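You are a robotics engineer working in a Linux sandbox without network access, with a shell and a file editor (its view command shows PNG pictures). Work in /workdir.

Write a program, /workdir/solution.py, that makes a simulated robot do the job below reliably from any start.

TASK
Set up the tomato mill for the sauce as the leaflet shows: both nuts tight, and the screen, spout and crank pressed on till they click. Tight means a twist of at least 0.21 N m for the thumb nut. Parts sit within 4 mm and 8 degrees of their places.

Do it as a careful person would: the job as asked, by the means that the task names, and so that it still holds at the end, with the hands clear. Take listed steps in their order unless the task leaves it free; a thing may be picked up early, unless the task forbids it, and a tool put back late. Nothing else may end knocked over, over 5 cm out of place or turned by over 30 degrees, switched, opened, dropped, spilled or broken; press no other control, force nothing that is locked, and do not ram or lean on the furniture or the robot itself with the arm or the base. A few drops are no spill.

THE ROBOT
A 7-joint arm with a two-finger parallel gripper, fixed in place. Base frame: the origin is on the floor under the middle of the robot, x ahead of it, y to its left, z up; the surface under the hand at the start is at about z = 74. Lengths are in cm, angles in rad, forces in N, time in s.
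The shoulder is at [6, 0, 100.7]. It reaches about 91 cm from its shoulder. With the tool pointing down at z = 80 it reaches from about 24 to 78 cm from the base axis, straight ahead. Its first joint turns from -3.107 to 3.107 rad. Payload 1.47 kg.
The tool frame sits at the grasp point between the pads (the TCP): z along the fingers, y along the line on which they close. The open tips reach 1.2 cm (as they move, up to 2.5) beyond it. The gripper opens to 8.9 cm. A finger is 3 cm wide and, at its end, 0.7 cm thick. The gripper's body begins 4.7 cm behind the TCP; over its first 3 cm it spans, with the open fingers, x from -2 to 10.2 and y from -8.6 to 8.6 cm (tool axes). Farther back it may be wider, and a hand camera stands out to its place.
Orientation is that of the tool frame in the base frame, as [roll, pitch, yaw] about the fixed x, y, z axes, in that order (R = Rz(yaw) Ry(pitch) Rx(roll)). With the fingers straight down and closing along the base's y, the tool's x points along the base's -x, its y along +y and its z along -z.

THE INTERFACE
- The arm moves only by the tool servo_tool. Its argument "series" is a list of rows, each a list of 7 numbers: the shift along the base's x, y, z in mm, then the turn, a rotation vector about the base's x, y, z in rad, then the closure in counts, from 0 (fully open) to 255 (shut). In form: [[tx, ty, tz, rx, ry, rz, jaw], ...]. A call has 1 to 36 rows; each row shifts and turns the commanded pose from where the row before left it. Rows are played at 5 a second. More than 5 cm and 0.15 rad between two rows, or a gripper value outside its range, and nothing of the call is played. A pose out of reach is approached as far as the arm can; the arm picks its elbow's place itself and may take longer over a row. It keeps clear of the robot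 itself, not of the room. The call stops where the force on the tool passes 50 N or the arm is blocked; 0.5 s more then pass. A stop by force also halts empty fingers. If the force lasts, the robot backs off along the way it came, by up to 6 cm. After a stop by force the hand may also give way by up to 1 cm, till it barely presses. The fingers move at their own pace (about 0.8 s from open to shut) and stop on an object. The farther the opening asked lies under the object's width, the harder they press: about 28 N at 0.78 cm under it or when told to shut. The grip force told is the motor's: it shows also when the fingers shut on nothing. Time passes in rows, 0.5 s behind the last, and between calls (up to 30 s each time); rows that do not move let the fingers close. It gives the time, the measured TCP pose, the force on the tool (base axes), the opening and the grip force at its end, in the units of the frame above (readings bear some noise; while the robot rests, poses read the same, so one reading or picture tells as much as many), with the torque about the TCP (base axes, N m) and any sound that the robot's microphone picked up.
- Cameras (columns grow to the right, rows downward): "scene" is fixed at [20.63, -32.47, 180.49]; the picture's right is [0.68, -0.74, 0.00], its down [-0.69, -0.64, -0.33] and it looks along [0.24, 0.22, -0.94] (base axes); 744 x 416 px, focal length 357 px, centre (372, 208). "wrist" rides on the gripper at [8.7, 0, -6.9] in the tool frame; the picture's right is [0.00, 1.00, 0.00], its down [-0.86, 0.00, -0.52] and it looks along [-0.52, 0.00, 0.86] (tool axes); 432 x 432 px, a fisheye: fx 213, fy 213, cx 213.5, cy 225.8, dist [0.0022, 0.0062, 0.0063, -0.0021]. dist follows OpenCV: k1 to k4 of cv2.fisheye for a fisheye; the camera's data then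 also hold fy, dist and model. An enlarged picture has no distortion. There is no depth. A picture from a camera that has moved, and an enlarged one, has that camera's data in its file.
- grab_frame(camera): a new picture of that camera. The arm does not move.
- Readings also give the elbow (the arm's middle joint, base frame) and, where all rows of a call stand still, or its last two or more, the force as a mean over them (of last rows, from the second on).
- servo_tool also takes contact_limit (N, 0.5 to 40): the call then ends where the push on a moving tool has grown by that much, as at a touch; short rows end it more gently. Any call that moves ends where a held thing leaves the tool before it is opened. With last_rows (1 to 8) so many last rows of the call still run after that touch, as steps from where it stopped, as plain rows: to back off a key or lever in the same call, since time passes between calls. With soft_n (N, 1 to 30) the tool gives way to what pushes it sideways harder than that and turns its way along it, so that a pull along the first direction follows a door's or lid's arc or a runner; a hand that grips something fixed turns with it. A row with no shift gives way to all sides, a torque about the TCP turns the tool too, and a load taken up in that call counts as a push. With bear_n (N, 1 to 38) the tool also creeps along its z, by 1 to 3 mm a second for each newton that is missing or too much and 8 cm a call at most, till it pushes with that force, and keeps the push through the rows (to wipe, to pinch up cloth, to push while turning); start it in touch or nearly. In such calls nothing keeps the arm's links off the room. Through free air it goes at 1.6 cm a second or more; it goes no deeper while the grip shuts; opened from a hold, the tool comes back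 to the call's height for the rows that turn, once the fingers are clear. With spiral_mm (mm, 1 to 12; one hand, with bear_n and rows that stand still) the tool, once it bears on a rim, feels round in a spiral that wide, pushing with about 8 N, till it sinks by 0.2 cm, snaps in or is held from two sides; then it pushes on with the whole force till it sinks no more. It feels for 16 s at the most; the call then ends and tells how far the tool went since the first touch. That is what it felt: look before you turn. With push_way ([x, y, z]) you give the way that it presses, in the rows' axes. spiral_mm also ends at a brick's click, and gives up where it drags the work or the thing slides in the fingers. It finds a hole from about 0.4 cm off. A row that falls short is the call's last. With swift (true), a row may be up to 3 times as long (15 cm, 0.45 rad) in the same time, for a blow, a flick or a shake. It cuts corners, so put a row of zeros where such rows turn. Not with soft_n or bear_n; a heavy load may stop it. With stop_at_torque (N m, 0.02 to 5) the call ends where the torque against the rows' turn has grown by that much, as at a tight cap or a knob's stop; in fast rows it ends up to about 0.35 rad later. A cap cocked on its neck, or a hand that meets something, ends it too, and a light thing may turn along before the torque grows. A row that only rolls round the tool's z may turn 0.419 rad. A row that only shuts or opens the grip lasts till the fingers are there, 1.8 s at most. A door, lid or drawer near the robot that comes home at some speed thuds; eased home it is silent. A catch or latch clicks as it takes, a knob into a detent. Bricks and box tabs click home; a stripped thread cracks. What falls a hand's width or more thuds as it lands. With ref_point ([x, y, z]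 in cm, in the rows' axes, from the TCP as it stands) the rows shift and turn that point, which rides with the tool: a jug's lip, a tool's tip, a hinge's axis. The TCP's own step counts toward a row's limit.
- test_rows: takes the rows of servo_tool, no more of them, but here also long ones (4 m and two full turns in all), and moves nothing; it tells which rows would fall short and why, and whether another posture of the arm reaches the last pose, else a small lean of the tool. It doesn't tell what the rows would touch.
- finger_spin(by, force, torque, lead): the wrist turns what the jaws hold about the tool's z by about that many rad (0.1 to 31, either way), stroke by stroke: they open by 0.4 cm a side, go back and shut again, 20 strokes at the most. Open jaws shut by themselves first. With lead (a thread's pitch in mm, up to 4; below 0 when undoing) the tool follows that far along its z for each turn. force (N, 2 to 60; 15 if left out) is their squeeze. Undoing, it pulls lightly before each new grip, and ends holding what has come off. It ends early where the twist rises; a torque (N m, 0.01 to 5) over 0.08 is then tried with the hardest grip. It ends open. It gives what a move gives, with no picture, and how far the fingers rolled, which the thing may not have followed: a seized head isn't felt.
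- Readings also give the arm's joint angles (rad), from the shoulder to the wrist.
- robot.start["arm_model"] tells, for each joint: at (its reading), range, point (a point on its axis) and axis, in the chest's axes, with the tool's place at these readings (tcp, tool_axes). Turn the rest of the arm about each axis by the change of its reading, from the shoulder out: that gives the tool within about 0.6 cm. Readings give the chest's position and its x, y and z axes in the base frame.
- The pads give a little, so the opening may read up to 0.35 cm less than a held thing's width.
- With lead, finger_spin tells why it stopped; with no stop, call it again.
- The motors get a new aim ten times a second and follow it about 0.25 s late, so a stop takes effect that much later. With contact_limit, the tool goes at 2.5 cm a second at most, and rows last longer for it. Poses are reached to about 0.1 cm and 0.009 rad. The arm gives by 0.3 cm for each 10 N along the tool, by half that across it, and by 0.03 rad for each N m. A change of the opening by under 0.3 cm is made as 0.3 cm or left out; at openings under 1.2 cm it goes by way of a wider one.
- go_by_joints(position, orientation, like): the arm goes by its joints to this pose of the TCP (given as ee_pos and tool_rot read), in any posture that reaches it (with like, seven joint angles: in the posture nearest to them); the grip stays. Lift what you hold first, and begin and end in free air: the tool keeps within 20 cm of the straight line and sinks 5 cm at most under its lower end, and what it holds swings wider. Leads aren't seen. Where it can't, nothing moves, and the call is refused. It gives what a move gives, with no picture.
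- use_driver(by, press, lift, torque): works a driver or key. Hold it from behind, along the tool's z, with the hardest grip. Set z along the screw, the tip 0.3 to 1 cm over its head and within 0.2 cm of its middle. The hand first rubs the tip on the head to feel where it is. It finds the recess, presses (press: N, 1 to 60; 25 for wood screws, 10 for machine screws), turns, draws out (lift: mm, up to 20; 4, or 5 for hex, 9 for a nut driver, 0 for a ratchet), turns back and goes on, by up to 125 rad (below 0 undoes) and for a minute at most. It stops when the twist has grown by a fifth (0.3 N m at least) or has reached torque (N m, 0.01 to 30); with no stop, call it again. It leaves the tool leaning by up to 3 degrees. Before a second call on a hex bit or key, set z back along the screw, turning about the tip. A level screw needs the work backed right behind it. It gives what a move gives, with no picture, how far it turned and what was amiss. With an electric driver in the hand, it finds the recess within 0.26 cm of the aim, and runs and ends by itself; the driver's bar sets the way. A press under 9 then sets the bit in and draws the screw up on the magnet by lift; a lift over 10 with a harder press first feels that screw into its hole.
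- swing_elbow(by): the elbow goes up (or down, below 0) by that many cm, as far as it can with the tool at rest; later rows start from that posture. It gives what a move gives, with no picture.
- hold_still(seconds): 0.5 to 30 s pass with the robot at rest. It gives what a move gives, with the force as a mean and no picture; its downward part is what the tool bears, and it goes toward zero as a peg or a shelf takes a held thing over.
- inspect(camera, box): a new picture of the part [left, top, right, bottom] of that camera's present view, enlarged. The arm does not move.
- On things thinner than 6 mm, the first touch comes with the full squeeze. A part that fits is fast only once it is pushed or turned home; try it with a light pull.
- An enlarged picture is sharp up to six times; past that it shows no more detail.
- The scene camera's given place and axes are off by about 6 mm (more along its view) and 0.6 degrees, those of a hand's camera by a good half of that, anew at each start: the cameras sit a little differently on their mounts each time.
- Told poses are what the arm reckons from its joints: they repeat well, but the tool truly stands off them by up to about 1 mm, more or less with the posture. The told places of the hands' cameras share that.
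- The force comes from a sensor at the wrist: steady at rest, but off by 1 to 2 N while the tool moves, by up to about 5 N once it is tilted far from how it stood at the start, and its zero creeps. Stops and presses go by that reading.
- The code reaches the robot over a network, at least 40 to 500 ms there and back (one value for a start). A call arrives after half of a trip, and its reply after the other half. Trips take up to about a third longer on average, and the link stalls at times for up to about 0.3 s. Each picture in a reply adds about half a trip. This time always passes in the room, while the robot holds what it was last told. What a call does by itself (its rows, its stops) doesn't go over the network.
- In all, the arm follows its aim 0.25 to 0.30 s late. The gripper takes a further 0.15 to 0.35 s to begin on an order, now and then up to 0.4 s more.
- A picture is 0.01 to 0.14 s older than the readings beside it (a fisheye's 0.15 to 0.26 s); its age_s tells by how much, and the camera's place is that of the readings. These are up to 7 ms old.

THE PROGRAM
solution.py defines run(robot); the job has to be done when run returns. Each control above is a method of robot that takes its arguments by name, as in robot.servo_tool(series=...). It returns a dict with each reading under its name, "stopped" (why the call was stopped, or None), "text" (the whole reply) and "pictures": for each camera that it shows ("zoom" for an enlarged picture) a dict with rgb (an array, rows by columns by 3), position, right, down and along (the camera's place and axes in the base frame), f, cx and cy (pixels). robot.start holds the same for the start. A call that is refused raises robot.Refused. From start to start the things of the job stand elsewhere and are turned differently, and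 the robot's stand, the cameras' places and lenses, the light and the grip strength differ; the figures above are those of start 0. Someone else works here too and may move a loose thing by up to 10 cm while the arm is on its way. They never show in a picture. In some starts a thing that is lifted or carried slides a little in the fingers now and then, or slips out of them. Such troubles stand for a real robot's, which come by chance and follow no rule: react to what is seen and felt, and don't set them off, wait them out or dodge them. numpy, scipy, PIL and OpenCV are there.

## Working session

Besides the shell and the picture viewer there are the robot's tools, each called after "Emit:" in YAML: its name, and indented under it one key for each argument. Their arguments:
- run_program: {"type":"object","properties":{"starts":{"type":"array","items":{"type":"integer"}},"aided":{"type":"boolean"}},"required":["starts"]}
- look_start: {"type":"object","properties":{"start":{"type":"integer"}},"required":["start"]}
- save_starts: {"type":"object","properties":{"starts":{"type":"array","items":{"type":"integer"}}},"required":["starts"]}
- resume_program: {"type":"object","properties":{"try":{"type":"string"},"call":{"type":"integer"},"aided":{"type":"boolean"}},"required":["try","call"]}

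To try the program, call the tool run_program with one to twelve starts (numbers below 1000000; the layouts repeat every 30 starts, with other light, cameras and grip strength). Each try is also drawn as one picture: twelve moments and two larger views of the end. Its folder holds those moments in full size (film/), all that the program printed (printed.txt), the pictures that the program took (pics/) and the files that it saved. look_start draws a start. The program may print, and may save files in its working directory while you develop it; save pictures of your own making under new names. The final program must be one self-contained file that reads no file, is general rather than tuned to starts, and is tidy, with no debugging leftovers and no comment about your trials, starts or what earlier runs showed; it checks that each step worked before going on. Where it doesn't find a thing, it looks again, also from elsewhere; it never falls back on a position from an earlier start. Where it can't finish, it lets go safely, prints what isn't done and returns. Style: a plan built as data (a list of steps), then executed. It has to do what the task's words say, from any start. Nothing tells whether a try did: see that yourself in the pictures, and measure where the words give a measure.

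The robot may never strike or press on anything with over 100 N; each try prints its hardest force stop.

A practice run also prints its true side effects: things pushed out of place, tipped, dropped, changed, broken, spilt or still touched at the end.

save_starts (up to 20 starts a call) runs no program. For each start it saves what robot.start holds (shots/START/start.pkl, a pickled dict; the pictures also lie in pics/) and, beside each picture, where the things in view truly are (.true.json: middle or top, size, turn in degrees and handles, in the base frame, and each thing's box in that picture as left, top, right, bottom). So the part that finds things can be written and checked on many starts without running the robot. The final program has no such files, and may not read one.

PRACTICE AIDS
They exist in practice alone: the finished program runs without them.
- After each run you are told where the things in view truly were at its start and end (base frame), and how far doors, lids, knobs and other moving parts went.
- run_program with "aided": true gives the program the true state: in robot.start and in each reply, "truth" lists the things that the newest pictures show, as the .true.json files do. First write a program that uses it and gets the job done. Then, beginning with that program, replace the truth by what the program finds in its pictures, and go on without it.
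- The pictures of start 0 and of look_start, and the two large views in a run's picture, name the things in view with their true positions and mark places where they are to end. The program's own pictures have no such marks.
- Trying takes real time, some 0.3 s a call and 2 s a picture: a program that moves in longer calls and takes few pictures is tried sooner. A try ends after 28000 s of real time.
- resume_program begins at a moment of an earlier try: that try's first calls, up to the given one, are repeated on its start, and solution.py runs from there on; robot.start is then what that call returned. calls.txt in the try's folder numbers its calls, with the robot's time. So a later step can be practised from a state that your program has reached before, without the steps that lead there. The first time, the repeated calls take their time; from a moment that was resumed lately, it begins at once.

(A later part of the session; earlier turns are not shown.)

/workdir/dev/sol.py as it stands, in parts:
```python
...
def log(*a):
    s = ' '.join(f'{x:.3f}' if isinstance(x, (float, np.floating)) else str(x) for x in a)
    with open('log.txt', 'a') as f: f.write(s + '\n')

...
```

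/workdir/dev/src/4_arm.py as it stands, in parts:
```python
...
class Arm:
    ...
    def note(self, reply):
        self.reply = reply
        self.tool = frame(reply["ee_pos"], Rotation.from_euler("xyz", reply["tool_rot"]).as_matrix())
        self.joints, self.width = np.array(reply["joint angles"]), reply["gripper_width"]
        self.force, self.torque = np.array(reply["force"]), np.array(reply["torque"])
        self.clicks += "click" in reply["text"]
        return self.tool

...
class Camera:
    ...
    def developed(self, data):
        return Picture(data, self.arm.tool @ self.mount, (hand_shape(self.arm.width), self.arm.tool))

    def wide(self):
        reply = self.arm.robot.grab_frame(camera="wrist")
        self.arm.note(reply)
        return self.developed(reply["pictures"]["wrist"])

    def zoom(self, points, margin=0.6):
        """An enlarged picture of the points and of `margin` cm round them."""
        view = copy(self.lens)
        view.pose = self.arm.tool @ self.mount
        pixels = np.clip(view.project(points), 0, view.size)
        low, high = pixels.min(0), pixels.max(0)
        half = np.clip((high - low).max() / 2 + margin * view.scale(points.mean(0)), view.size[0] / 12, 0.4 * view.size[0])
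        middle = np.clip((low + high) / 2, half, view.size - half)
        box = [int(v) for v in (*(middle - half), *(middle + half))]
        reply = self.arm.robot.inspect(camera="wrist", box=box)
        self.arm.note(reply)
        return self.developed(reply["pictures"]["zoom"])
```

```bash
cd /workdir/dev; cat src/5_bench.py src/6_survey.py src/7_grip.py
```

```text
# ---------------------------------------------------------------- the bench

DOWN = np.diag([1.0, -1.0, -1.0])
OVER_LOOSE_THINGS = TABLE + 13


def kind_of(name):
    return name.split()[-1]


class Bench:
    """Knows where the things are and takes the hand about among them."""

    def __init__(self, robot):
        self.arm = Arm(robot)
        self.camera = Camera(self.arm)
        self.poses, self.mill = {}, ["base"]
        self.held, self.in_hand = None, None

    def bodies(self, without=()):
        return [(kind_of(name), pose) for name, pose in self.poses.items() if name not in without]

    def cloud(self, without=()):
        return np.vstack([np.empty((0, 3))] + [carry(pose, SKINS[kind]) for kind, pose in self.bodies(without)])

    def hides(self, point, tool):
        """Whether the mill hides the point from the camera with the tool in that pose."""
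        eye = (tool @ self.camera.mount)[:3, 3]
        backs = ((SHAPES[kind_of(name)], inverse(self.poses[name])) for name in self.mill if name != "base")
        return any(shape.hides(carry(back, [point]), carry(back, eye), 0.3)[0] for shape, back in backs)

    def azimuth(self, point):
        out = point - self.arm.chain.shoulder
        return np.arctan2(out[1], out[0])

    def load(self):
        """Points on the fingertips and on what they hold, in the tool frame."""
        tips = np.array([(0, 0, tip_reach(self.arm.width))])
        return np.vstack([tips, carry(self.in_hand, SKINS[kind_of(self.held)][::5])]) if self.held else tips

    def raised(self, tool, level):
        """The pose lifted till all of its load is over the level, and drawn in till the arm reaches it."""
        rise = max(0.0, level - carry(tool, self.load())[:, 2].min())
        inward = -turn(EZ * self.azimuth(tool[:3, 3])) @ EX
        return [shifted(tool, rise * EZ + draw * inward) for draw in (0, 2, 4, 7, 10, 14, -3, -6)] if rise > 0.3 else []

    def travel(self, goal, posture):
        """Goes by the joints, over raised waypoints where the direct way is not clear."""
        arm, cloud, load = self.arm, self.cloud([self.held]), self.load()
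        tree = cKDTree(cloud)

        def room(tool):
            return min(hand_room(tool, arm.width, cloud), tree.query(carry(tool, load), distance_upper_bound=3)[0].min())

        def least_room(route):
            least = 3.0
            for (a, first), (b, last) in zip(route, route[1:]):
                count = int(abs(last - first).max() / 0.15 + np.linalg.norm(b[:3, 3] - a[:3, 3]) / 3) + 2
                for joints in np.linspace(first, last, count + 1)[1:-1]:
                    tool = arm.chain.forward(joints)[0]
                    ends = np.linalg.norm(tool[:2, 3] - [arm.tool[:2, 3], goal[:2, 3]], axis=1)
                    floor = OVER_LOOSE_THINGS - 2 - 2 * max(0.0, 8 - ends.min())
                    least = min(least, room(tool), carry(tool, load)[:, 2].min() - floor + 2)
            return least

        def waypoint(tool, seed, level):
            options = ((pose, arm.chain.solve(pose, seed)) for pose in self.raised(tool, level))
            return next(([option] for option in options if option[1] is not None and abs(option[1][6] - seed[6]) < 1.5), [])

        wanted, tried = min(2.0, 0.8 * room(arm.tool), 0.8 * room(goal)), []
        for level in (0, *(OVER_LOOSE_THINGS + np.arange(1, 32, 5))):
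            route = [(arm.tool, arm.joints), *waypoint(arm.tool, arm.joints, level), *waypoint(goal, posture, level),
                     (goal, posture)]
            tried.append((least_room(route), route))
            if tried[-1][0] >= wanted:
                break
        least, route = max(tried, key=lambda item: item[0])
        if least < min(0.5, wanted):
            raise Trouble("no clear way for the hand")
        for (a, first), (b, last) in zip(route, route[1:]):
            legs = int(max(abs(last - first)[:6].max() / 1.2, abs(last[6] - first[6]) / 3.0)) + 1
            for joints in np.linspace(first, last, legs + 1)[1:]:
                if not arm.swing(b if np.allclose(joints, last) else arm.chain.forward(joints)[0], joints):
                    raise Trouble(f"the arm was stopped on its way: {arm.reply['stopped']}")

    def vantage(self, point, distance, yaw, tilt=0.0):
        """The tool pose from which the camera, on the side `yaw` of the hand, looks at the point.
        With a tilt of 0 the tool is upright, with 0.54 the camera looks straight down."""
        axes = turn(EZ * yaw) @ turn(EY * -tilt) @ DOWN
        mount = self.camera.mount
        return frame(point - axes @ (mount[:3, 3] + distance * mount[:3, 2]), axes)

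    def visit(self, tools):
        """Goes to the first of the poses that is in reach and in free air; tells whether there was one."""
        cloud = self.cloud([self.held])
        for tool in tools:
            postures = self.arm.chain.follow([tool])
            if postures and hand_room(tool, self.arm.width, cloud) > 2.5:
                self.travel(tool, postures[0])
                self.arm.rest()
                return True
        return False
# ---------------------------------------------------------------- finding the things

ALONE = np.eye(4)
LEVEL = np.array([1, 1, 0.05, 0, 0, 0.1])


def group(name):
    """The thing with all that lies on it, as (kind, pose in the group)."""
    return [(kind_of(name), ALONE), *CRADLED.get(name, {}).items()]


def calibrate(bench, pose):
    """Fits the base and the camera's mounting together to pictures from all round."""
    pictures = []
    for side, x, distance, tilt in ((-2.6, 0, 22, 0), (-1.6, 20, 32, 0.45), (-0.9, -2, 30, -0.1), (0, 0, 22, 0), (0.7, 18, 28, 0),
                                    (1.5, -2, 32, 0.45), (2.5, 0, 22, 0)):
        point = carry(pose, (x, 0, 3))
        if bench.visit(bench.vantage(point, distance + more, bench.azimuth(point) + side, tilt) for more in (0, 4, -4)):
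            pictures.append(bench.camera.zoom(carry(pose, SKINS["base"])))
    match = fit(group("base"), pose, pictures, (1, 1, 0.02, 0.001, 0.001, 0.05), reaches=(0.9, 0.6, 0.4, 0.25, 0.15, 0.1, 0.08),
                camera_slack=(0.4, 0.4, 0.4, 0.008, 0.008, 0.008))
    if len(pictures) < 5 or match.share < 0.5:
        return False
    bench.camera.fix = bench.camera.fix @ match.fix
    bench.poses.update(base=match.pose, leaflet=match.pose @ LEAFLET)
    return True


def find_base(bench):
    shoulder = bench.arm.chain.shoulder

    def in_reach(places):
        return abs(np.linalg.norm(places[..., :2] - shoulder[:2], axis=-1) - 55) < 25

    for azimuth in (None, 0.3, -0.5, 1.1, -1.3, 1.9):
        if azimuth is not None:
            point = np.r_[shoulder[:2], TABLE] + 42 * turn(EZ * azimuth) @ EX
            bench.visit([bench.vantage(point, 48, azimuth, 0.54)])
        for score, pose in seek("base", group("base"), shoulder, 90, in_reach, [bench.camera.wide()], most=2):
            middle = carry(pose, (9, 0, 3))
            views = (bench.vantage(middle, 42, bench.azimuth(middle) + side, 0.3) for side in (-1.5, 1.5, 0))
            if score < 0.15 or not bench.visit(views):
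                continue
            match = fit(group("base"), pose, [bench.camera.zoom(carry(pose, SKINS["base"]), 3.0)],
                        (2, 2, 0.3, 0.005, 0.005, 0.1), reaches=(2.0, 1.5, 1.0, 0.7, 0.5, 0.3, 0.2))
            if match.share > 0.45:
                bench.poses.update(base=match.pose, leaflet=match.pose @ LEAFLET)
                if calibrate(bench, upright(*match.pose[:2, 3], TABLE, heading(match.pose))):
                    return
    raise Trouble("the mill's base was not found")


def free_ground(bench, without=()):
    """Tells which places lie on the work area and are not taken by a known thing."""
    taken = cKDTree(bench.cloud(without)[:, :2])
    back = inverse(bench.poses["base"])

    def allowed(places):
        x, y, _ = np.moveaxis(carry(back, places), -1, 0)
        free = (abs(x - 4) < 60) & (abs(y) < 34)
        free[free] = taken.query(places[free][:, :2], distance_upper_bound=1.0)[0] > 0.9
        return free
    return allowed


def overview(bench, points, sides, distance=44):
    """Wide pictures straight down on the points."""
    return [bench.camera.wide() for point in points
            if bench.visit(bench.vantage(point, distance, bench.azimuth(point) + side, 0.5) for side in sides)]


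def settle(bench, name, pose):
    bench.poses[name] = pose
    bench.poses.update({part: pose @ place for part, place in CRADLED.get(name, {}).items()})


def confirm(bench, name, pose):
    """Takes a close look at a place where the thing may stand; records it if it does."""
    kind, members = kind_of(name), group(name)
    points = carry(pose, np.vstack([carry(place, SKINS[member]) for member, place in members]))
    middle = points.mean(0)
    views = (bench.vantage(middle, distance, bench.azimuth(middle) + side, tilt)
             for distance, side, tilt in product((32, 38), (1.2, -1.2, 0), (0.25, 0.55)))
    if not bench.visit(views):
        return False
    picture = bench.camera.zoom(points, 2.0)
    poses = [pose, spun(pose, np.pi)] if kind == "housing" else [pose]
    match = max((fit(members, guess, [picture], LEVEL, reaches=(0.9, 0.6, 0.4, 0.25, 0.15), screens=bench.bodies([name]))
                 for guess in poses), key=lambda match: match.share)
    if match.share > LOOKS[kind].share:
        settle(bench, name, match.pose)
    return match.share > LOOKS[kind].share


def search(bench, names, centre, radius, pictures):
    """Finds what it can of the named things in the pictures; returns the names of the others."""
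    missing = []
    for name in names:
        leads = seek(kind_of(name), group(name), centre, radius, free_ground(bench), pictures)
        if not any(score > 0.12 and confirm(bench, name, pose) for score, pose in leads):
            missing.append(name)
    return missing


def survey(bench, names):
    """Finds the named things anywhere on the work area, from other sides if need be."""
    base = bench.poses["base"]
    for sides, stations in (((0, 0.5, -0.5), ((-30, -8), (3, -8), (36, -8))),
                            ((1.6, -1.6), ((-36, 5), (-14, -14), (20, -14), (42, 0))),
                            ((-1.6, 1.6), ((-42, -10), (-22, 10), (3, -16), (36, 8)))):
        pictures = overview(bench, carry(base, [(x, y, 0) for x, y in stations]), sides)
        names = search(bench, names, carry(base, (4, 0, 0)), 68, pictures)
        if not names:
            return
    raise Trouble("not found: " + ", ".join(names))
# ---------------------------------------------------------------- choosing grips

@dataclass
class Grip:
    """The tool's pose in the part's frame, the width held, the opening to come with, and how much it is shunned."""
    tool: np.ndarray
    width: float
    opening: float
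    cost: float


def grips(point, width, depths, spare=1.6, pitches=(0,), rolls=(0,), yaw=0.0, cost=0.0, back_cost=0.0):
    """Grips from above that close along the part's y, with the tips `depth` past the point.
    The camera is on the side of +x, or, at `back_cost`, on the other."""
    found = []
    for depth, pitch, roll, back in product(depths, pitches, rolls, (0, 1)):
        axes = turn(EZ * yaw) @ turn(EX * roll) @ turn(EY * pitch) @ DOWN @ turn(EZ * np.pi * back)
        found.append(Grip(frame(np.add(point, (depth - tip_reach(width)) * axes[:, 2]), axes), width, min(width + spare, WIDEST),
                          cost + back * back_cost + 2 * abs(depth - depths[0]) + 3 * abs(pitch)))
    return found


LEANS = (0, 0.2, -0.2, 0.4, -0.4)
GRIPS = {
    "bowl": grips((0, 4.21, 4.96), 0.58, (2.0,), 2.4, LEANS[:3]),
    "cup": grips((0, 0, 4.96), 5.6, (2.2,), 1.8, LEANS[:3]) + grips((0, 2.4, 4.96), 0.8, (2.0,), 1.6, cost=2),
    "housing": grips(ORIGIN, 5.8, (0.9,), 1.8, LEANS[:3], (0, 0.15, -0.15)),
    "nut": grips((0, 0, 2), 2.6, (1.4, 1.1), 1.8, LEANS),
    "worm": grips((3.9, 0, 0), 4.66, (0.9, 0.6), 1.6, LEANS[:3], back_cost=2),
    "screen": grips((1.6, 0, 0), 6.8, (1.0, 0.7), 1.6, LEANS[:3], back_cost=2),
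    "spout": [grip for x in (2.1, 2.6) for grip in grips((x, 0, 0), 3.6, (0.7, 0.45, 0.2), 1.4, LEANS, back_cost=2)],
    "bush": grips((-0.8, 0, 0), 2.2, (0.42,), 1.4, yaw=np.pi, back_cost=2),
    "crank": [grip for lean, down in ((1.05, 3.5), (0.92, 3.8), (0.79, 4.15))
              for grip in grips((-1.58, 0, -down), 0.44, (0.7,), 1.2, (-lean,), yaw=np.pi / 2, cost=-3 * lean)],
    "hopper": grips((0, 5.72, 7.4), 0.56, (1.6,), 1.8, LEANS[:3]),
    "pusher": grips((0, 0, 10.8), 2.38, (2.8,), 2.0, LEANS[:3]),
}
SPINS = {"bowl": EZ, "cup": EZ, "nut": EZ, "hopper": EZ, "pusher": EZ, "worm": EX, "screen": EX, "spout": EX, "bush": EX}


@dataclass
class Stance:
    """A tool pose at work, the poses that lead to it, the first of them first, and the postures for those."""
    path: list
    postures: list
    cost: float


def lean_of(tool):
    return np.arccos(np.clip(-tool[2, 2], -1, 1))


def backed(tool, distance):
    return shifted(tool, -distance * tool[:3, 2])


def rolled(tool, angle):
    return tool @ upright(0, 0, 0, angle)


def spins_of(kind, pose):
    """The poses that look the same as this one."""
    if kind not in SPINS:
        return [pose]
    if SPINS[kind] is EZ:
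        return [pose @ upright(0, 0, 0, yaw) for yaw in np.arange(24) * np.pi / 12]
    level = np.arctan2(-pose[2, 1], pose[2, 2])
    return [pose @ frame(axes=turn(EX * (level + roll))) for roll in np.arange(-6, 7) * 0.1]


def best_stance(bench, paths, width, cloud, most=np.inf, drawback=lambda path: 0.0):
    """Of the tool paths, the one with the best mix of upright hand, room and easy posture."""
    best = Stance([], [], most)
    for cost, path in sorted(((4 * lean_of(path[-1]) ** 2 + drawback(path), path) for path in paths), key=lambda item: item[0]):
        if cost >= best.cost:
            break
        near = cloud[np.linalg.norm(cloud - path[-1][:3, 3], axis=1) < 32]
        room = min(hand_room(tool, width, near, 2.0) for tool in path[::-1])
        cost += 0.5 / max(room, 0.01) - 0.25
        postures = room > 0.08 and cost < best.cost and bench.arm.chain.follow([path[0], path[-1]])
        if postures:
            joints = postures[-1]
            cost += 0.5 * abs(joints[2]) + 0.05 * joints[6] ** 2 + 2 * max(0.0, 0.9 - joints[3])
            if cost < best.cost:
                best = Stance(path, postures, cost)
    return best if best.path else None


def approach(tool):
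    """The way down to a grip, from where the part is seen well."""
    rise = max(7.0, (OVER_LOOSE_THINGS + 2 - tool[2, 3]) / max(-tool[2, 2], 0.75))
    return [backed(tool, distance) for distance in (rise, 4.0, 1.5, 0.0)]
```

```bash
cd /workdir/dev; cat src/8_work.py src/9_dbg.py x1.py x2.py lg build.py
```

```text
# ---------------------------------------------------------------- the work

STROKE, NUT_OPENING, TIGHT = 1.0, 3.7, 0.31
HARDEST_PUSH = 42.0


@dataclass
class Step:
    """Puts a part at `seat` in its parent's frame, along `way`, from `run` cm off; at `sight` cm it is aimed afresh.
    `mate` does the last stretch, in which the fingers can carry it up to `short` cm from the seat."""
    part: str
    parent: str
    seat: tuple
    way: np.ndarray
    run: float
    sight: float
    mate: object
    short: float = 0.0


class Fitter:
    """Carries out one step. `drift` is how the mill is seen to stand off its place from the present stance."""

    def __init__(self, bench, step):
        self.bench, self.arm, self.camera, self.step = bench, bench.arm, bench.camera, step
        self.name, self.kind = step.part, kind_of(step.part)
        self.drift = np.eye(4)
        self.grip = None

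    @property
    def seat(self):
        return self.drift @ self.bench.poses[self.step.parent] @ frame(self.step.seat)

    @property
    def way(self):
        return self.seat[:3, :3] @ self.step.way

    @property
    def part(self):
        return self.arm.tool @ self.bench.in_hand if self.bench.held else self.drift @ self.bench.poses[self.name]

    @property
    def left(self):
        """How far the part still is from its seat."""
        return (self.seat[:3, 3] - self.part[:3, 3]) @ self.way

    def placing(self, in_hand, width, most=np.inf):
        """The best stance for seating the part as it lies in the hand."""
        step, bench = self.step, self.bench
        paths = [[shifted(seat @ inverse(in_hand), -self.way * distance) for distance in (step.run, step.sight, step.short)]
                 for seat in spins_of(self.kind, self.seat)]
        mark = self.seat[:3, 3] - self.way
        return best_stance(bench, paths, width + 0.8, bench.cloud([self.name]), most,
                           lambda path: 2.0 * (self.kind == "nut" and bench.hides(mark, path[1])))

    def choose(self):
        """The grip that suits both picking and seating, and the stance for picking."""
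        best, least, cloud = None, np.inf, self.bench.cloud()
        for grip in sorted(GRIPS[self.kind], key=lambda grip: grip.cost):
            paths = [approach(pose @ grip.tool) for pose in spins_of(self.kind, self.bench.poses[self.name])]
            pick = best_stance(self.bench, paths, grip.opening, cloud, least - grip.cost)
            place = pick and self.placing(inverse(grip.tool), grip.width, least - grip.cost - pick.cost)
            if place:
                best, least = (grip, pick), grip.cost + pick.cost + place.cost
        if best is None:
            raise Trouble(f"no grip on the {self.name} is in reach")
        return best

    def points(self, kind, pose):
        return carry(pose, SKINS[kind][::3])

    def spot(self):
        """Measures the part where it lies; tells whether it is there."""
        bench, pose = self.bench, self.bench.poses[self.name]
        picture = self.camera.zoom(self.points(self.kind, pose), 1.2)
        lying = SPINS.get(self.kind) is not EZ and self.kind != "housing"
        slack = (0.5, 0.3, 0.05, 0.01, 0.01, 0.03) if lying else (0.5, 0.5, 0.01, 0, 0, 0.05)
        rolls = np.arange(6) * np.pi / 3 if self.kind == "worm" else [0]
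        match = max((fit(group(self.name), pose @ frame(axes=turn(EX * roll)), [picture], np.add(slack, (0, 0, 0, len(rolls) > 1, 0, 0)),
                         upright(*pose[:3, 3], heading(pose)), (0.6, 0.35, 0.2, 0.1, 0.06), bench.bodies([self.name])) for roll in rolls),
                    key=lambda match: match.share)
        if match.share > 0.4:
            bench.poses[self.name] = match.pose
        return match.share > 0.4

    def pick(self):
        bench, arm = self.bench, self.arm
        self.grip, stance = self.choose()
        bench.travel(stance.path[0], stance.postures[0])
        arm.jaws(WIDEST)
        if not self.spot():
            raise Trouble(f"the {self.name} is not where it was")
        pose = bench.poses[self.name]
        spin = self.lined_up(stance.path[-1] @ inverse(self.grip.tool), pose)
        tool = spin @ self.grip.tool
        arm.set_jaws(self.grip.opening)
        if not (arm.line(backed(tool, 4.5)) and arm.line(tool, 0.5, contact_limit=6)):
            raise Trouble(f"the hand met something on its way to the {self.name}")
        arm.jaws(0)
        if abs(arm.width - self.grip.width) > 0.5:
            raise Trouble(f"the {self.name} is not between the fingers")
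        bench.held, bench.in_hand = self.name, inverse(arm.tool) @ pose
        arm.line(shifted(tool, 1.5 * unit(EZ - tool[:3, 2])), 0.5)
        arm.line(shifted(tool, 6 * unit(EZ - tool[:3, 2])), 1.5)

    def lined_up(self, pose, target):
        """The target pose, spun about the part's own axis so as to be nearest to `pose`."""
        if self.kind not in SPINS:
            return target
        have, want = pose[:3, :3] @ SPINS[self.kind], target[:3, :3] @ SPINS[self.kind]
        return frame(target[:3, 3], turn(unit(cross(have, want) + 1e-12) * np.arccos(np.clip(have @ want, -1, 1))) @ pose[:3, :3])

    def aim_at(self, distance):
        """The tool pose that holds the part that far from its seat."""
        return shifted(self.lined_up(self.part, self.seat), -distance * self.way) @ inverse(self.bench.in_hand)

    def measure_held(self):
        bench, tool = self.bench, self.arm.tool
        small = self.kind in ("nut", "bush")
        match = fit(group(self.name), self.part, [self.camera.zoom(self.points(self.kind, self.part))],
                    (0.2, 0.1, 0.01 if small else 0.1, 0.01, 0.01 if small else 0.05, 0.01), tool @ frame((0, 0, 1.2)),
                    (0.4, 0.25, 0.15, 0.08, 0.06), bench.bodies([self.name]))
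        if match.share < 0.3:
            raise Trouble(f"the {self.name} is not seen in the hand")
        bench.in_hand = inverse(tool) @ match.pose

    def measure_mill(self):
        """Takes a picture of the seat's surroundings and finds the drift in it."""
        bench = self.bench
        names = [name for name in bench.mill if name != self.name and (name != "base" or self.step.parent == "base")]
        members = [(kind_of(name), bench.poses[name]) for name in names]
        points = np.vstack([self.points(*member) for member in members])
        picture = self.camera.zoom(points[np.linalg.norm(points - self.seat[:3, 3], axis=1) < 10])
        match = fit(members, self.drift, [picture], (0.08, 0.08, 0.05, 0.002, 0.002, 0.003), frame(self.seat[:3, 3]),
                    (0.25, 0.15, 0.08, 0.06), [*bench.bodies([self.name, *names]), (self.kind, self.part)])
        if match.share > 0.35:
            self.drift = match.pose

    def sight(self):
        """Measures the held part and its seat from where the hand stands."""
        self.arm.rest()
        self.measure_held()
        self.measure_mill()

    def bring(self):
        bench, arm, step = self.bench, self.arm, self.step
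        stance = self.placing(bench.in_hand, arm.width)
        if stance is None:
            raise Trouble(f"the {self.name} cannot be brought to its seat in this grip")
        bench.travel(stance.path[0], stance.postures[0])
        self.sight()
        if step.run > step.sight:
            arm.line(self.aim_at(step.run))
            if not arm.line(self.aim_at(step.sight), 0.5, contact_limit=6):
                raise Trouble(f"the {self.name} met something before its seat")
            self.sight()
        arm.line(self.aim_at(step.sight))

    def slide(self, distance, force):
        """Goes on along the way till the part is that far from its seat or the force has grown so much."""
        return self.arm.line(shifted(self.arm.aim, (self.left - distance) * self.way), 0.2, contact_limit=force)

    def enter(self, within, distance):
        """Slides the part toward that distance; where it bears on a rim short of `within`, feels round for the hole."""
        for _ in range(3):
            self.slide(distance, 5)
            if self.left < within:
                return
            self.arm.play([np.zeros(6)] * 3, bear_n=8, spiral_mm=4, push_way=self.way.tolist())
        raise Trouble(f"the {self.name} does not go in")

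    def press(self):
        """Pushes along the way, a little harder each time, till a click is heard; tells whether it was."""
        arm, clicks = self.arm, self.arm.clicks
        for _ in range(16):
            if arm.clicks > clicks or -arm.force @ self.way > HARDEST_PUSH - 6 or not arm.line(shifted(arm.aim, 0.1 * self.way)):
                break
        return arm.clicks > clicks

    def let_go(self):
        bench, arm = self.bench, self.arm
        arm.line(shifted(arm.aim, (arm.tool - arm.aim)[:3, 3] @ self.way * self.way))
        bench.poses[self.name] = inverse(self.drift) @ self.lined_up(self.part, shifted(self.seat, -max(self.left, 0) * self.way))
        arm.jaws(arm.width + 1.0)
        bench.held = None
        self.withdraw()

    def withdraw(self):
        arm = self.arm
        arm.line(backed(arm.aim, 4.0), 1.0)
        arm.line(backed(arm.aim, 4.0))

    def check(self):
        """Measures where the part sits on the mill."""
        bench = self.bench
        self.arm.jaws(WIDEST)
        self.measure_mill()
        match = fit(group(self.name), self.part, [self.camera.zoom(self.points(self.kind, self.part))],
                    np.r_[0.08 + 0.2 * abs(self.step.way), 0.3 if self.kind == "worm" else 0.01, 0.01, 0.01],
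                    frame(self.part[:3, 3], self.seat[:3, :3]), (0.4, 0.25, 0.15, 0.08, 0.06), bench.bodies([self.name]))
        if match.share < 0.3:
            raise Trouble(f"the {self.name} is not seen on the mill")
        bench.poses[self.name] = inverse(self.drift) @ match.pose
        log('CHECK', self.name, match.share, twist_of(inverse(self.seat) @ self.part))  #DBG

    def set_down(self):
        self.enter(0.25, -0.4)
        self.let_go()

    def screw_on(self):
        self.enter(1.05, 0.2)
        self.let_go()
        self.tighten()

    def tighten(self):
        """Winds the nut down in strokes that keep clear of the housing, and draws it tight."""
        bench, arm = self.bench, self.arm
        options = []
        for yaw in (np.pi / 2, -np.pi / 2):
            middle = self.seat @ frame((0.8 + tip_reach(2.7)) * EZ, turn(EZ * yaw) @ DOWN)
            postures = arm.chain.follow([backed(middle, 7), rolled(middle, -STROKE / 2), rolled(middle, STROKE / 2)])
            if postures:
                options.append((abs(postures[0][6]), middle, postures[0]))
        if not options:
            raise Trouble(f"the {self.name} is out of reach")
        _, middle, posture = min(options, key=lambda option: option[0])
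        bench.travel(backed(middle, 7), posture)
        arm.set_jaws(NUT_OPENING + 0.4)
        if not (arm.line(backed(middle, 3)) and arm.line(middle, 0.3, contact_limit=5)):
            raise Trouble(f"the hand met something on its way to the {self.name}")
        arm.jaws(0)
        middle = shifted(middle, (arm.tool - middle)[:3, 3] @ middle[:3, 1] * middle[:3, 1])
        for _ in range(24):
            arm.jaws(NUT_OPENING)
            arm.line(rolled(middle, STROKE / 2))
            if not all(arm.strokes(4, STROKE, NUT_OPENING, 0.15) for _ in range(3)) and self.draw_tight(middle):
                break
        else:
            raise Trouble(f"the {self.name} does not get tight")
        arm.line(middle)
        bench.poses[self.name] = inverse(self.drift) @ shifted(self.seat, 0.1 * EZ)
        self.withdraw()

    def draw_tight(self, middle):
        """One slow stroke, which ends once the twist stays high; tells whether it did."""
        arm, twists = self.arm, [0.0, 0.0]
        arm.jaws(NUT_OPENING)
        arm.line(rolled(middle, -STROKE / 2))
        arm.jaws(0)
        for roll in np.linspace(-0.45, 0.5, 20) * STROKE:
            arm.line(rolled(middle, roll))
            twists.append(-arm.torque @ middle[:3, 2])
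            tight = np.median(twists[-3:]) > TIGHT
            if tight or (len(twists) > 7 and max(twists) < 0.1):
                break
        arm.jaws(NUT_OPENING)
        return tight

    def do(self):
        self.pick()
        self.bring()
        self.step.mate(self)
        self.check()
        self.bench.mill.append(self.name)


PLAN = [
    Step("bowl", "base", (8.7, 0, 1.4), -EZ, 2.5, 2.5, Fitter.set_down),
    Step("cup", "base", (18.3, 0, 1.4), -EZ, 2.5, 2.5, Fitter.set_down),
    Step("housing", "base", (0, 0, 12.5), -EZ, 4.0, 4.0, Fitter.set_down),
    Step("far nut", "base", (0, 5.8, 9.58), -EZ, 5.0, 2.4, Fitter.screw_on),
    Step("near nut", "base", (0, -5.8, 9.58), -EZ, 5.0, 2.4, Fitter.screw_on),
    Step("worm", "housing", (-3.9, 0, 0), -EX, 16.5, 9.2, Fitter.set_down, 5.8),
    Step("screen", "housing", (2.5, 0, 0), -EX, 12.0, 2.6, Fitter.set_down),
    Step("spout", "screen", (10.9, 0, 0), -EX, 3.0, 3.0, Fitter.set_down),
    Step("bush", "housing", (-6.95, 0, 0), EX, 5.8, 5.8, Fitter.set_down),
    Step("crank", "housing", (-9.1, 0, 0), EX, 3.0, 3.0, Fitter.set_down),
    Step("hopper", "housing", (0, 0, 3.6), -EZ, 3.2, 3.2, Fitter.set_down),
    Step("pusher", "hopper", (0, 0, -0.6), -EZ, 9.5, 3.6, Fitter.set_down),
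]
LOOSE = ["hopper", "rack", "bowl", "cup", "rest", "housing", "pusher", "far nut", "near nut"]
# ---- debug harness
import pickle, time, sys, os
np.set_printoptions(precision=2, suppress=True, linewidth=200)
LOG = []
def log(*a):
    s = ' '.join(f'{x:.3f}' if isinstance(x, (float, np.floating)) else str(x) for x in a)
    with open('log.txt', 'a') as f: f.write(s + '\n')

class Spy:
    def __init__(s, robot, n=0):
        s.r = robot; s.start = robot.start; s.Refused = robot.Refused; s.n = n; s.t0 = time.time(); s.truth = None
    def __getattr__(s, name):
        f = getattr(s.r, name)
        def call(**k):
            try: r = f(**k)
            except Exception as e:
                log('  REFUSED', name, str(e)[:300]); raise
            s.n += 1
            if 'truth' in r: s.truth = r['truth']
            if name not in ('inspect', 'grab_frame', 'test_rows'):
                known = ('time_s','ee_pos','tool_rot','force:','torque','gripper_width','grasp_force','joint angles','elbow','chest','joints allow','truth')
                extra = [l for l in r['text'].split('\n') if l.strip() and not l.startswith(known)]
                kk = {a: b for a, b in k.items() if a not in ('series', 'position', 'orientation', 'like')}
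                d = np.sum(k['series'], 0)[:3] / 10 if 'series' in k else ''
                log(f"  #{s.n} {name[:5]} t{r['time_s']:.0f} r{time.time()-s.t0:.0f}", d, kk or '', np.array(r['ee_pos']), 'F', np.round(r['force'], 1), 'T', np.array(r['torque']), 'w', r['gripper_width'], r['grasp_force'],
                    np.array(r['joint angles']) if name == 'go_by_joints' else '', ' | '.join(extra)[:400])
            return r
        return call

def pose_str(p): return f"{p[:3,3]} yaw {np.degrees(heading(p)):.1f}"

def draw(pic, bodies, screens=(), col=(0, 255, 0), im=None, k=1):
    if im is None:
        im = np.ascontiguousarray(pic.rgb[:, :, ::-1].astype(np.uint8))
        if k != 1: im = cv2.resize(im, None, fx=k, fy=k, interpolation=cv2.INTER_CUBIC)
    if bodies:
        pts, _ = pic.outline(bodies, max(0.08, 5 / pic.scale(bodies[0][1][:3, 3])), screens)
        px = pic.project(pts)
        for u, v in px[pic.holds(px)]: cv2.circle(im, (int(round(((u + .5) * k - .5) * 16)), int(round(((v + .5) * k - .5) * 16))), 11, col, -1, cv2.LINE_AA, 4)
    return im

_fit = fit
NFIT = [0]
def fit(members, pose, pictures, slack, pivot=None, reaches=(0.3, 0.15, 0.08), screens=(), camera_slack=None):
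    t = time.time()
    m = _fit(members, pose, pictures, slack, pivot, reaches, screens, camera_slack)
    if QUIET: return m
    NFIT[0] += 1
    pv = frame(pose[:3, 3]) if pivot is None else pivot
    d = twist_of(inverse(pv) @ m.pose @ inverse(pose) @ pv)
    log(f' fit{NFIT[0]}', '+'.join(k for k, _ in members), f'share {m.share:.2f}', pose_str(m.pose), 'moved', d[:3], np.degrees(d[3:]), ('fix ' + str(twist_of(m.fix).round(4).tolist())) if camera_slack is not None else '', f'{time.time()-t:.1f}s')
    os.makedirs('fits', exist_ok=True)
    ims = []
    for p in pictures[:4]:
        keep = p.pose; p.pose = keep @ m.fix
        im = draw(p, [(k, m.pose @ pl) for k, pl in members], screens); p.pose = keep
        cv2.putText(im, f'{NFIT[0]} {members[0][0]} {m.share:.2f}', (3, 14), 0, .5, (0, 255, 255), 1); ims.append(im)
    pk = [dict({k: v for k, v in vars(p).items() if k not in ('rgb', 'cache', 'hand')}, jpg=cv2.imencode('.jpg', p.rgb.astype(np.uint8), [1, 97, cv2.IMWRITE_JPEG_SAMPLING_FACTOR, cv2.IMWRITE_JPEG_SAMPLING_FACTOR_444])[1], blocks=p.hand[0].blocks, tool=p.hand[1]) for p in pictures]
    pickle.dump(dict(members=members, pose=pose, pictures=pk, slack=slack, pivot=pivot, reaches=reaches, screens=screens, camera_slack=camera_slack, out=m.pose, share=m.share, fix=m.fix), open(f'fits/{NFIT[0]:03d}.pkl', 'wb'))
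    if ims: cv2.imwrite(f'fits/{NFIT[0]:03d}.jpg', np.hstack(ims), [1, 88])
    return m
QUIET = False

def save_state(b, tag):
    r = b.arm.robot; b.arm.robot = None; cache = b.camera.lens.cache; b.camera.lens.cache = {}; rep = b.arm.reply
    b.arm.reply = {k: v for k, v in rep.items() if k not in ('pictures', 'truth')}
    lens = {k: v for k, v in vars(b.camera.lens).items() if k not in ('hand',)}
    st = dict(n=r.n, bench={k: v for k, v in vars(b).items() if k not in ('arm', 'camera')}, arm={k: v for k, v in vars(b.arm).items() if k != 'chain'},
              chain=vars(b.arm.chain), cam={k: v for k, v in vars(b.camera).items() if k not in ('arm', 'lens')}, lens=lens)
    pickle.dump(st, open(f'state_{tag}.pkl', 'wb'))
    b.arm.robot = r; b.arm.reply = rep
    log(f'== state {tag} at call {r.n}')

def load_state(robot, path):
    st = pickle.load(open(path, 'rb'))
    def make(cls, d):
        o = cls.__new__(cls); vars(o).update(d); return o
    b = make(Bench, st['bench']); b.arm = make(Arm, st['arm']); b.arm.chain = make(Chain, st['chain'])
    b.camera = make(Camera, st['cam']); b.camera.arm = b.arm; b.camera.lens = make(Picture, st['lens'])
    b.arm.robot = Spy(robot, st['n']) if robot is not None else None
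    return b

def finger_check(b):
    tip = tip_reach(0); sh = Shape()
    sh.bars = [(np.array([1.5, y, tip - 1.7]), np.array([1.5, y, tip - .2])) for y in (-.62, .62)] + [(np.array([1.5, -.6, tip - .1]), np.array([1.5, .6, tip - .1]))]
    SHAPES['fingers'] = sh
    b.arm.jaws(0); b.arm.rest(); p = b.camera.zoom(carry(b.arm.tool, [(0, 0, 1.0)]), 2.5); tool = p.hand[1]; p.hand = (Shape(), tool)
    k = _fit([('fingers', np.eye(4))], tool, [p], (0, .4, .2, 0, 0, 0), tool, (.4, .3, .2, .1, .06, .04))
    log('FINGERS', (inverse(tool) @ k.pose)[1:3, 3], k.share); b.arm.jaws(WIDEST)

def snap(b, tag, points=None):
    p = b.camera.wide() if points is None else b.camera.zoom(points)
    cv2.imwrite(f'{tag}.jpg', np.hstack([draw(p, []), draw(p, [(k, q) for k, q in b.bodies([b.held]) if k != 'leaflet'] + ([(kind_of(b.held), b.arm.tool @ b.in_hand)] if b.held else []))]))

def load_fit(path):
    d = pickle.load(open(path, 'rb')); ps = []
    for k in d['pictures']:
        p = Picture.__new__(Picture); vars(p).update(k); p.rgb = cv2.imdecode(k['jpg'], 1).astype(np.float32); p.cache = {}
        sh = Shape(); sh.blocks = k['blocks']; p.hand = (sh, k['tool']); ps.append(p)
    d['pictures'] = ps
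    return d
def run(robot):
    robot = Spy(robot); b = Bench(robot)
    log(list(robot.grab_frame(camera='wrist')), list(robot.inspect(camera='wrist', box=[100, 100, 200, 200])))
    find_base(b); finger_check(b)
    survey(b, LOOSE)
    for k, p in b.poses.items(): log(k, pose_str(p))
    save_state(b, 0)
    for i, step in enumerate(PLAN[:5]):
        log('== step', step.part)
        Fitter(b, step).do()
        save_state(b, i + 1)
    f = Fitter(b, PLAN[5]); f.pick(); log(b.in_hand)
    save_state(b, 'a')
    f.bring(); log(b.in_hand)
    save_state(b, 'b')
    f.enter(6.0, 5.8)
    snap(b, 'in')
    save_state(b, 'c')
def run(robot):
    b = load_state(robot, '/workdir/runs/015_start0/state_4.pkl'); arm = b.arm
    b.mill = ['base', 'bowl', 'cup']
    Fitter(b, PLAN[2]).check(); b.mill += ['housing', 'far nut']
    for i in (4,):
        log('== step', PLAN[i].part)
        Fitter(b, PLAN[i]).do()
        save_state(b, i + 1)
    f = Fitter(b, PLAN[5]); f.pick(); log(b.in_hand)
    save_state(b, 'a')
    f.bring(); log(b.in_hand)
    save_state(b, 'b')
    f.enter(6.0, 5.8)
    snap(b, 'in')
    save_state(b, 'c')
#!/bin/bash
# compact log
sed -E "s/\{'stop_at_torque': [0-9.]+\}/TQ/; s/\[0\. 0\. 0\.\] //; s/\{'seconds': 0.5\}//; s/mean force: \[[^]]*\]//; s/\{'contact_limit': ([0-9.]+)\}/CL\1/; s/the force on the tool changed by as much.*got/TOUCH/; s/the torque grew by.*measured one/TWIST/; s/ r[0-9]+ / /; s/ +/ /g; s/\[ /[/g; s/ \]/]/g; s/(w [0-9.]+)0 [0-9.]+/\1/" "$@" | cut -c1-260
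import glob,sys,re
def source(final=False,extra=None):
    t='\n\n'.join(open(f).read().rstrip('\n')+'\n' for f in sorted(glob.glob('/workdir/dev/src/[0-8]*.py')))
    if final: return ''.join(l for l in t.splitlines(True) if '#DBG' not in l)
    for f in sorted(glob.glob('/workdir/dev/src/9*.py')): t+='\n\n'+open(f).read()
    if extra: t+='\n\n'+open(extra).read()
    return t
def nodebug(): return source(final=True)
if __name__=='__main__':
    a=sys.argv[1:]
    t=source(final='final' in a,extra=next((x for x in a if x.endswith('.py')),None))
    compile(t,'solution.py','exec'); open('/workdir/solution.py','w').write(t); open("/workdir/dev/sol.py","w").write(source())
```

```bash
cd /workdir/dev; python3 - <<'E'
s=open('src/4_arm.py').read()
s=s.replace('''        reply = self.arm.robot.grab_frame(camera="wrist")
        self.arm.note(reply)
        return self.developed(reply["pictures"]["wrist"])''','''        return self.developed(self.arm.robot.grab_frame(camera="wrist")["pictures"]["wrist"])''')
s=s.replace('''        reply = self.arm.robot.inspect(camera="wrist", box=box)
        self.arm.note(reply)
        return self.developed(reply["pictures"]["zoom"])''','''        return self.developed(self.arm.robot.inspect(camera="wrist", box=box)["pictures"]["zoom"])''')
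open('src/4_arm.py','w').write(s)
s=open('x1.py').read()
s=s.replace("    log(list(robot.grab_frame(camera='wrist')), list(robot.inspect(camera='wrist', box=[100, 100, 200, 200])))\n","")
open('x1.py','w').write(s)
E
python3 build.py x1.py
```

```text
(no output)
```

Emit:
run_program:
  starts: [0,13]

```text
start 0: the program crashed; ended at 825 s after 346 calls; force stops 0; side effects: mill worm is still touched; picture: runs/019_start0/film.png
truly, at the start (base frame, cm): mill housing middle [62.0, 32.5, 78.3], turned -45.0 degrees; mill worm middle [70.4, -31.2, 79.0], turned -20.0 degrees; spacer bush middle [38.6, 28.5, 77.0], turned -49.0 degrees; hopper middle [48.6, -42.0, 77.7], turned -75.0 degrees; tomato pusher middle [45.5, -8.2, 79.4], turned -68.0 degrees; pulp bowl middle [35.5, 4.4, 76.5], turned 66.0 degrees; skin cup middle [46.3, 21.4, 76.5], turned -98.0 degrees; thumb nut middle [43.5, -16.5, 75.0], turned -101.0 degrees; thumb nut middle [39.3, 17.8, 75.0], turned 63.0 degrees; cone screen middle [60.8, -29.2, 79.1], turned 81.0 degrees; skin spout middle [64.4, -40.6, 79.0], turned 96.0 degrees; mill crank middle [31.8, 33.7, 77.1], turned 53.0 degrees; crank rest middle [33.7, 32.2, 75.2], turned -37.0 degrees
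truly, at the end (base frame, cm): mill housing middle [52.7, 6.0, 87.4], turned 28.0 degrees; mill worm middle [70.3, -31.2, 84.9], turned 9.0 degrees; spacer bush middle [38.6, 28.5, 77.0], turned -49.0 degrees; hopper middle [48.6, -42.0, 77.7], turned -75.0 degrees; pulp bowl middle [55.3, -3.5, 77.9], turned 51.0 degrees; skin cup middle [57.8, -12.9, 77.9], turned -173.0 degrees; thumb nut middle [58.5, 6.4, 84.7], turned -78.0 degrees; thumb nut middle [47.3, 3.3, 84.7], turned -131.0 degrees; cone screen middle [60.8, -29.2, 79.1], turned 80.0 degrees; skin spout middle [64.4, -40.6, 79.0], turned 36.0 degrees; mill crank middle [31.8, 33.7, 77.1], turned 53.0 degrees; drying rack middle [66.2, -33.0, 76.3], turned -73.0 degrees; cooking grate middle [56.0, -61.2, 75.3], turned -65.0 degrees; leaflet middle [84.8, 6.1, 87.3], turned -75.0 degrees; smoker barrel middle [74.8, -69.5, 80.6], turned -75.0 degrees
Traceback (most recent call last):
  File "solution.py", line 1528, in run
    f.bring(); log(b.in_hand)
    ~~~~~~~^^
  File "solution.py", line 1278, in bring
    raise Trouble(f"the {self.name} cannot be brought to its seat in this grip")
<run_path>.Trouble: the worm cannot be brought to its seat in this grip

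start 13: the program crashed; ended at 1007 s after 452 calls; force stops 0; side effects: mill worm is still touched; picture: runs/019_start13/film.png
truly, at the start (base frame, cm): mill housing middle [57.9, 39.2, 78.3], turned -64.0 degrees; mill worm middle [77.7, -23.7, 79.0], turned -29.0 degrees; spacer bush middle [38.7, 29.2, 77.0], turned -87.0 degrees; hopper middle [55.7, -34.9, 77.7], turned -75.0 degrees; tomato pusher middle [45.2, 13.1, 79.4], turned -169.0 degrees; pulp bowl middle [49.7, -14.5, 76.5], turned -63.0 degrees; skin cup middle [44.1, 1.7, 76.5], turned -60.0 degrees; thumb nut middle [59.7, 23.1, 75.0], turned -100.0 degrees; thumb nut middle [46.6, 24.5, 75.0], turned -162.0 degrees; cone screen middle [68.6, -20.3, 79.1], turned 72.0 degrees; skin spout middle [70.4, -32.1, 79.0], turned 87.0 degrees; mill crank middle [36.5, 37.5, 77.1], turned 15.0 degrees; crank rest middle [37.0, 35.2, 75.2], turned -75.0 degrees
truly, at the end (base frame, cm): mill housing middle [59.7, 13.0, 87.4], turned 54.0 degrees; mill worm middle [77.1, -23.9, 84.8], turned -2.0 degrees; spacer bush middle [38.7, 29.2, 77.0], turned -87.0 degrees; hopper middle [55.7, -34.9, 77.7], turned -75.0 degrees; tomato pusher middle [45.2, 13.1, 79.4], turned -169.0 degrees; pulp bowl middle [62.4, 3.7, 77.9], turned -34.0 degrees; skin cup middle [64.9, -5.7, 77.9], turned -105.0 degrees; thumb nut middle [54.4, 10.4, 84.7], turned 59.0 degrees; thumb nut middle [65.6, 13.4, 84.7], turned 162.0 degrees; cone screen middle [68.6, -20.3, 79.1], turned 67.0 degrees; skin spout middle [70.4, -32.1, 79.0], turned 22.0 degrees; mill crank middle [36.5, 37.5, 77.1], turned 15.0 degrees; drying rack middle [73.3, -24.9, 76.3], turned -81.0 degrees; cooking grate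 middle [63.0, -54.1, 75.3], turned -65.0 degrees; leaflet middle [90.7, 12.8, 87.3], turned -81.0 degrees; smoker barrel middle [81.8, -62.5, 80.6], turned -75.0 degrees
Traceback (most recent call last):
  File "solution.py", line 1528, in run
    f.bring(); log(b.in_hand)
    ~~~~~~~^^
  File "solution.py", line 1278, in bring
    raise Trouble(f"the {self.name} cannot be brought to its seat in this grip")
<run_path>.Trouble: the worm cannot be brought to its seat in this grip
```

```bash
cd /workdir/runs; for s in 0 13; do /workdir/dev/lg 019_start$s/log.txt | grep -E "FINGERS|CHECK|==|fix |REFUSED|TWIST|spiral|heard" | cut -c1-210| head -50; /workdir/dev/lg 019_start$s/log.txt | tail -14; done
```

```text
 fit2 base share 0.75 [52.91 4.87 74.] yaw -74.7 moved [0.02 -0.22 0.] [0.03 0.01 0.01] fix [0.1727, 0.0884, -0.2768, 0.0051, -0.0051, -0.0008] 0.3s
FINGERS [0.11 -0.05] 0.753
== state 0 at call 95
== step bowl
CHECK bowl 0.902 [-0.01 0.06 -0.07 0. -0. 1.05]
== state 1 at call 118
== step cup
CHECK cup 0.891 [0.06 0.01 -0.1 0. 0. 0.]
== state 2 at call 141
== step housing
CHECK housing 0.709 [-0.02 0.04 0.02 0. -0. -0.]
== state 3 at call 164
== step far nut
 #213 servo t524 TQ [58.47 6.38 86.91] F [1.1 0.7 0.] T [-0.14 -0.16 -0.32] w 2.60 stopped in row 7: TWIST
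CHECK far nut 0.686 [0.05 -0.01 0.12 0. 0. -0.]
== state 4 at call 227
== step near nut
 #263 servo t620 TQ [47.38 3.32 87.01] F [-0.2 -0.3 -0.1] T [0.03 -0.04 0.] w 3.76 stopped in row 19: TWIST
 #277 servo t656 TQ [47.35 3.35 86.9] F [-0.5 -0.5 0.1] T [0.07 -0.06 0.01] w 3.76 stopped in row 19: TWIST
 #292 servo t703 TQ [47.31 3.35 86.88] F [-0.8 -0.2 -0.6] T [0.02 -0.06 0.01] w 3.69 stopped in row 10: TWIST
 #307 servo t752 TQ [47.33 3.36 86.9] F [-0.7 -0.3 0.4] T [0.05 -0.05 0.01] w 3.72 stopped in row 19: TWIST
 #321 servo t788 TQ [47.36 3.35 86.89] F [-0.5 -0.3 -0.1] T [0.05 -0.08 -0.01] w 3.76 stopped in row 19: TWIST
CHECK near nut 0.784 [0.03 -0.01 0.08 0. 0. -0.]
== state 5 at call 337
== state a at call 346
 fit49 worm share 0.58 [68.83 -26.43 78.9] yaw -72.6 moved [-0.04 -0.09 -0.03] [-73.22 0.05 0.01] 0.1s
 fit50 worm share 0.35 [68.83 -26.43 78.91] yaw -72.5 moved [-0.04 -0.09 -0.02] [17.72 0.34 -0.03] 0.1s
 fit51 worm share 0.34 [68.83 -26.44 78.9] yaw -72.6 moved [-0.03 -0.09 -0.03] [5.48 0.45 -0.12] 0.1s
 fit52 worm share 0.78 [68.83 -26.42 78.91] yaw -72.7 moved [-0.05 -0.09 -0.02] [59.84 0.18 -0.29] 0.1s
 #342 servo t817 [-0.1 -0.01 -4.2] [70.01 -30.15 84.81] F [-0.3 -0.2 0.] T [0.02 -0.05 0.] w 6.24 
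 #343 servo t820 [-0.01 0.02 -4.5] CL6 [70.02 -30.18 80.33] F [-0.5 0. 0.] T [0. -0.07 -0.01] w 6.24 
 #344 servo t822 [70.02 -30.15 80.33] F [-0.5 -0.1 0.4] T [0.02 -0.07 0.] w 4.64 
 #345 servo t823 [0. -0. 1.5] [70. -30.17 81.77] F [-0.2 -0.1 -1.2] T [0.03 -0.03 -0.02] w 4.64 
 #346 servo t825 [0. -0.01 4.5] [69.96 -30.11 86.23] F [-0.7 -0.3 -1.5] T [0.07 -0.1 -0.02] w 4.64 
[[1. 0. -0. -3.92]
 [0. 0.56 0.83 0.02]
 [0. -0.83 0.56 1.43]
 [0. 0. 0. 1.]]
== state a at call 346
 fit3 base share 0.71 [60.04 11.91 74.] yaw -75.0 moved [0.38 -0.73 0.] [0.03 0.02 0.03] fix [-0.0772, -0.3753, 0.4557, 0.013, -0.0068, -0.004] 0.4s
FINGERS [0.13 -0.11] 0.469
== state 0 at call 70
== step bowl
CHECK bowl 0.933 [-0.09 0.07 -0. 0. -0. 1.83]
== state 1 at call 93
== step cup
CHECK cup 0.860 [-0.01 0.04 -0. 0.01 -0.01 0.52]
== state 2 at call 116
== step housing
CHECK housing 0.881 [0.02 0.04 0.06 -0. 0. -0.]
== state 3 at call 139
== step far nut
 #188 servo t495 TQ [65.56 13.36 86.92] F [-1.1 -0.9 0.8] T [0.05 -0.09 -0.04] w 2.69 stopped in row 7: TWIST
CHECK far nut 0.784 [0.08 0.01 0.11 -0. 0. 0.]
== state 4 at call 200
== step near nut
 #234 servo t581 TQ [54.43 10.37 86.93] F [-0.1 -0.4 0.1] T [0.03 -0.07 -0.01] w 2.75 stopped in row 5: TWIST
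 #247 servo t610 TQ [54.44 10.37 86.91] F [-0.7 -1.4 0.3] T [0.08 -0.08 0.] w 2.69 stopped in row 32: TWIST
 #260 servo t638 TQ [54.4 10.37 86.89] F [-1.3 -1.8 0.] T [0.13 -0.11 -0.02] w 2.59 stopped in row 32: TWIST
 #273 servo t664 TQ [54.43 10.34 86.88] F [-1.3 -1.5 -0.1] T [0.07 -0.13 0.] w 2.69 stopped in row 23: TWIST
 #286 servo t689 TQ [54.41 10.37 86.87] F [-1.1 -1.4 0.2] T [0.1 -0.14 0.] w 2.72 stopped in row 23: TWIST
 #299 servo t718 TQ [54.4 10.37 86.89] F [-2. -1.5 0.6] T [0.14 -0.09 -0.02] w 2.69 stopped in row 32: TWIST
 #312 servo t743 TQ [54.43 10.36 86.89] F [-1.8 -1.6 0.5] T [0.16 -0.21 -0.04] w 2.72 stopped in row 23: TWIST
 #325 servo t771 TQ [54.44 10.36 86.9] F [-0.8 -1.5 0.1] T [0.12 -0.07 -0.01] w 2.69 stopped in row 32: TWIST
 #338 servo t797 TQ [54.44 10.35 86.9] F [-0.2 -1.1 0.2] T [0.07 -0.04 0.] w 2.72 stopped in row 23: TWIST
 #352 servo t831 TQ [54.43 10.47 86.89] F [-0.5 -0.8 -0.1] T [0.11 -0.05 0.] w 3.76 stopped in row 10: TWIST
 #365 servo t850 TQ [54.39 10.35 86.94] F [-0.6 -1.7 -0.2] T [0.18 -0.02 -0.01] w 2.75 stopped in row 5: TWIST
 #378 servo t876 TQ [54.4 10.36 86.85] F [-0.4 -1.6 0.1] T [0.11 0.11 0.03] w 2.80 stopped in row 23: TWIST
 #391 servo t894 TQ [54.44 10.37 86.91] F [-1.9 -2.3 0.7] T [0.25 -0.13 -0.02] w 2.69 stopped in row 5: TWIST
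 #404 servo t912 TQ [54.41 10.35 86.91] F [1.2 -1.6 -0.2] T [0.17 -0.05 0.] w 2.72 stopped in row 5: TWIST
 #417 servo t933 TQ [54.42 10.35 86.86] F [-0.2 -1.8 -0.2] T [0.21 0.01 -0.01] w 2.69 stopped in row 14: TWIST
 #431 servo t973 TQ [54.46 10.4 86.94] F [-0.1 -1.7 -0.5] T [0.23 -0.04 -0.16] w 2.75 stopped in row 26: TWIST
CHECK near nut 0.611 [0.04 0. 0.12 0. 0. 0.]
== state 5 at call 444
== state a at call 452
 fit45 worm share 0.60 [77.04 -18.8 78.9] yaw -81.9 moved [-0.1 -0.1 -0.03] [-71.06 0.14 -0.47] 0.1s
 fit46 worm share 0.35 [77.05 -18.82 78.9] yaw -81.8 moved [-0.08 -0.09 -0.03] [28.49 0.37 -0.45] 0.1s
 fit47 worm share 0.35 [77.04 -18.81 78.91] yaw -81.9 moved [-0.09 -0.1 -0.03] [-4.59 0.26 -0.43] 0.1s
 fit48 worm share 0.56 [77.02 -18.79 78.95] yaw -81.8 moved [-0.11 -0.11 0.02] [20.16 0.06 -0.37] 0.1s
 #448 servo t1000 [0.7 0.21 -4.3] [76.37 -22.88 84.71] F [-0.2 -1.1 -0.7] T [0.18 -0.03 0.06] w 6.27 
 #449 servo t1002 [0.88 0.13 -4.41] CL6 [77.29 -22.73 80.36] F [-0.3 -1.6 -0.5] T [0.24 -0.06 0.07] w 6.27 
 #450 servo t1004 [77.3 -22.72 80.39] F [-0.5 -1.3 1.7] T [0.28 0. 0.15] w 4.56 
 #451 servo t1006 [-0.15 -0.02 1.49] [77.15 -22.77 81.79] F [-0.2 -1.2 -2.1] T [0.21 -0.04 0.06] w 4.56 
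 #452 servo t1007 [-0.44 -0.07 4.48] [76.7 -22.88 86.21] F [-0.2 -1.4 -2.1] T [0.23 -0.03 0.07] w 4.56 
[[1. -0. -0. -3.92]
 [0. 0.46 0.89 0.01]
 [0. -0.89 0.46 1.5]
 [0. 0. 0. 1.]]
== state a at call 452
```

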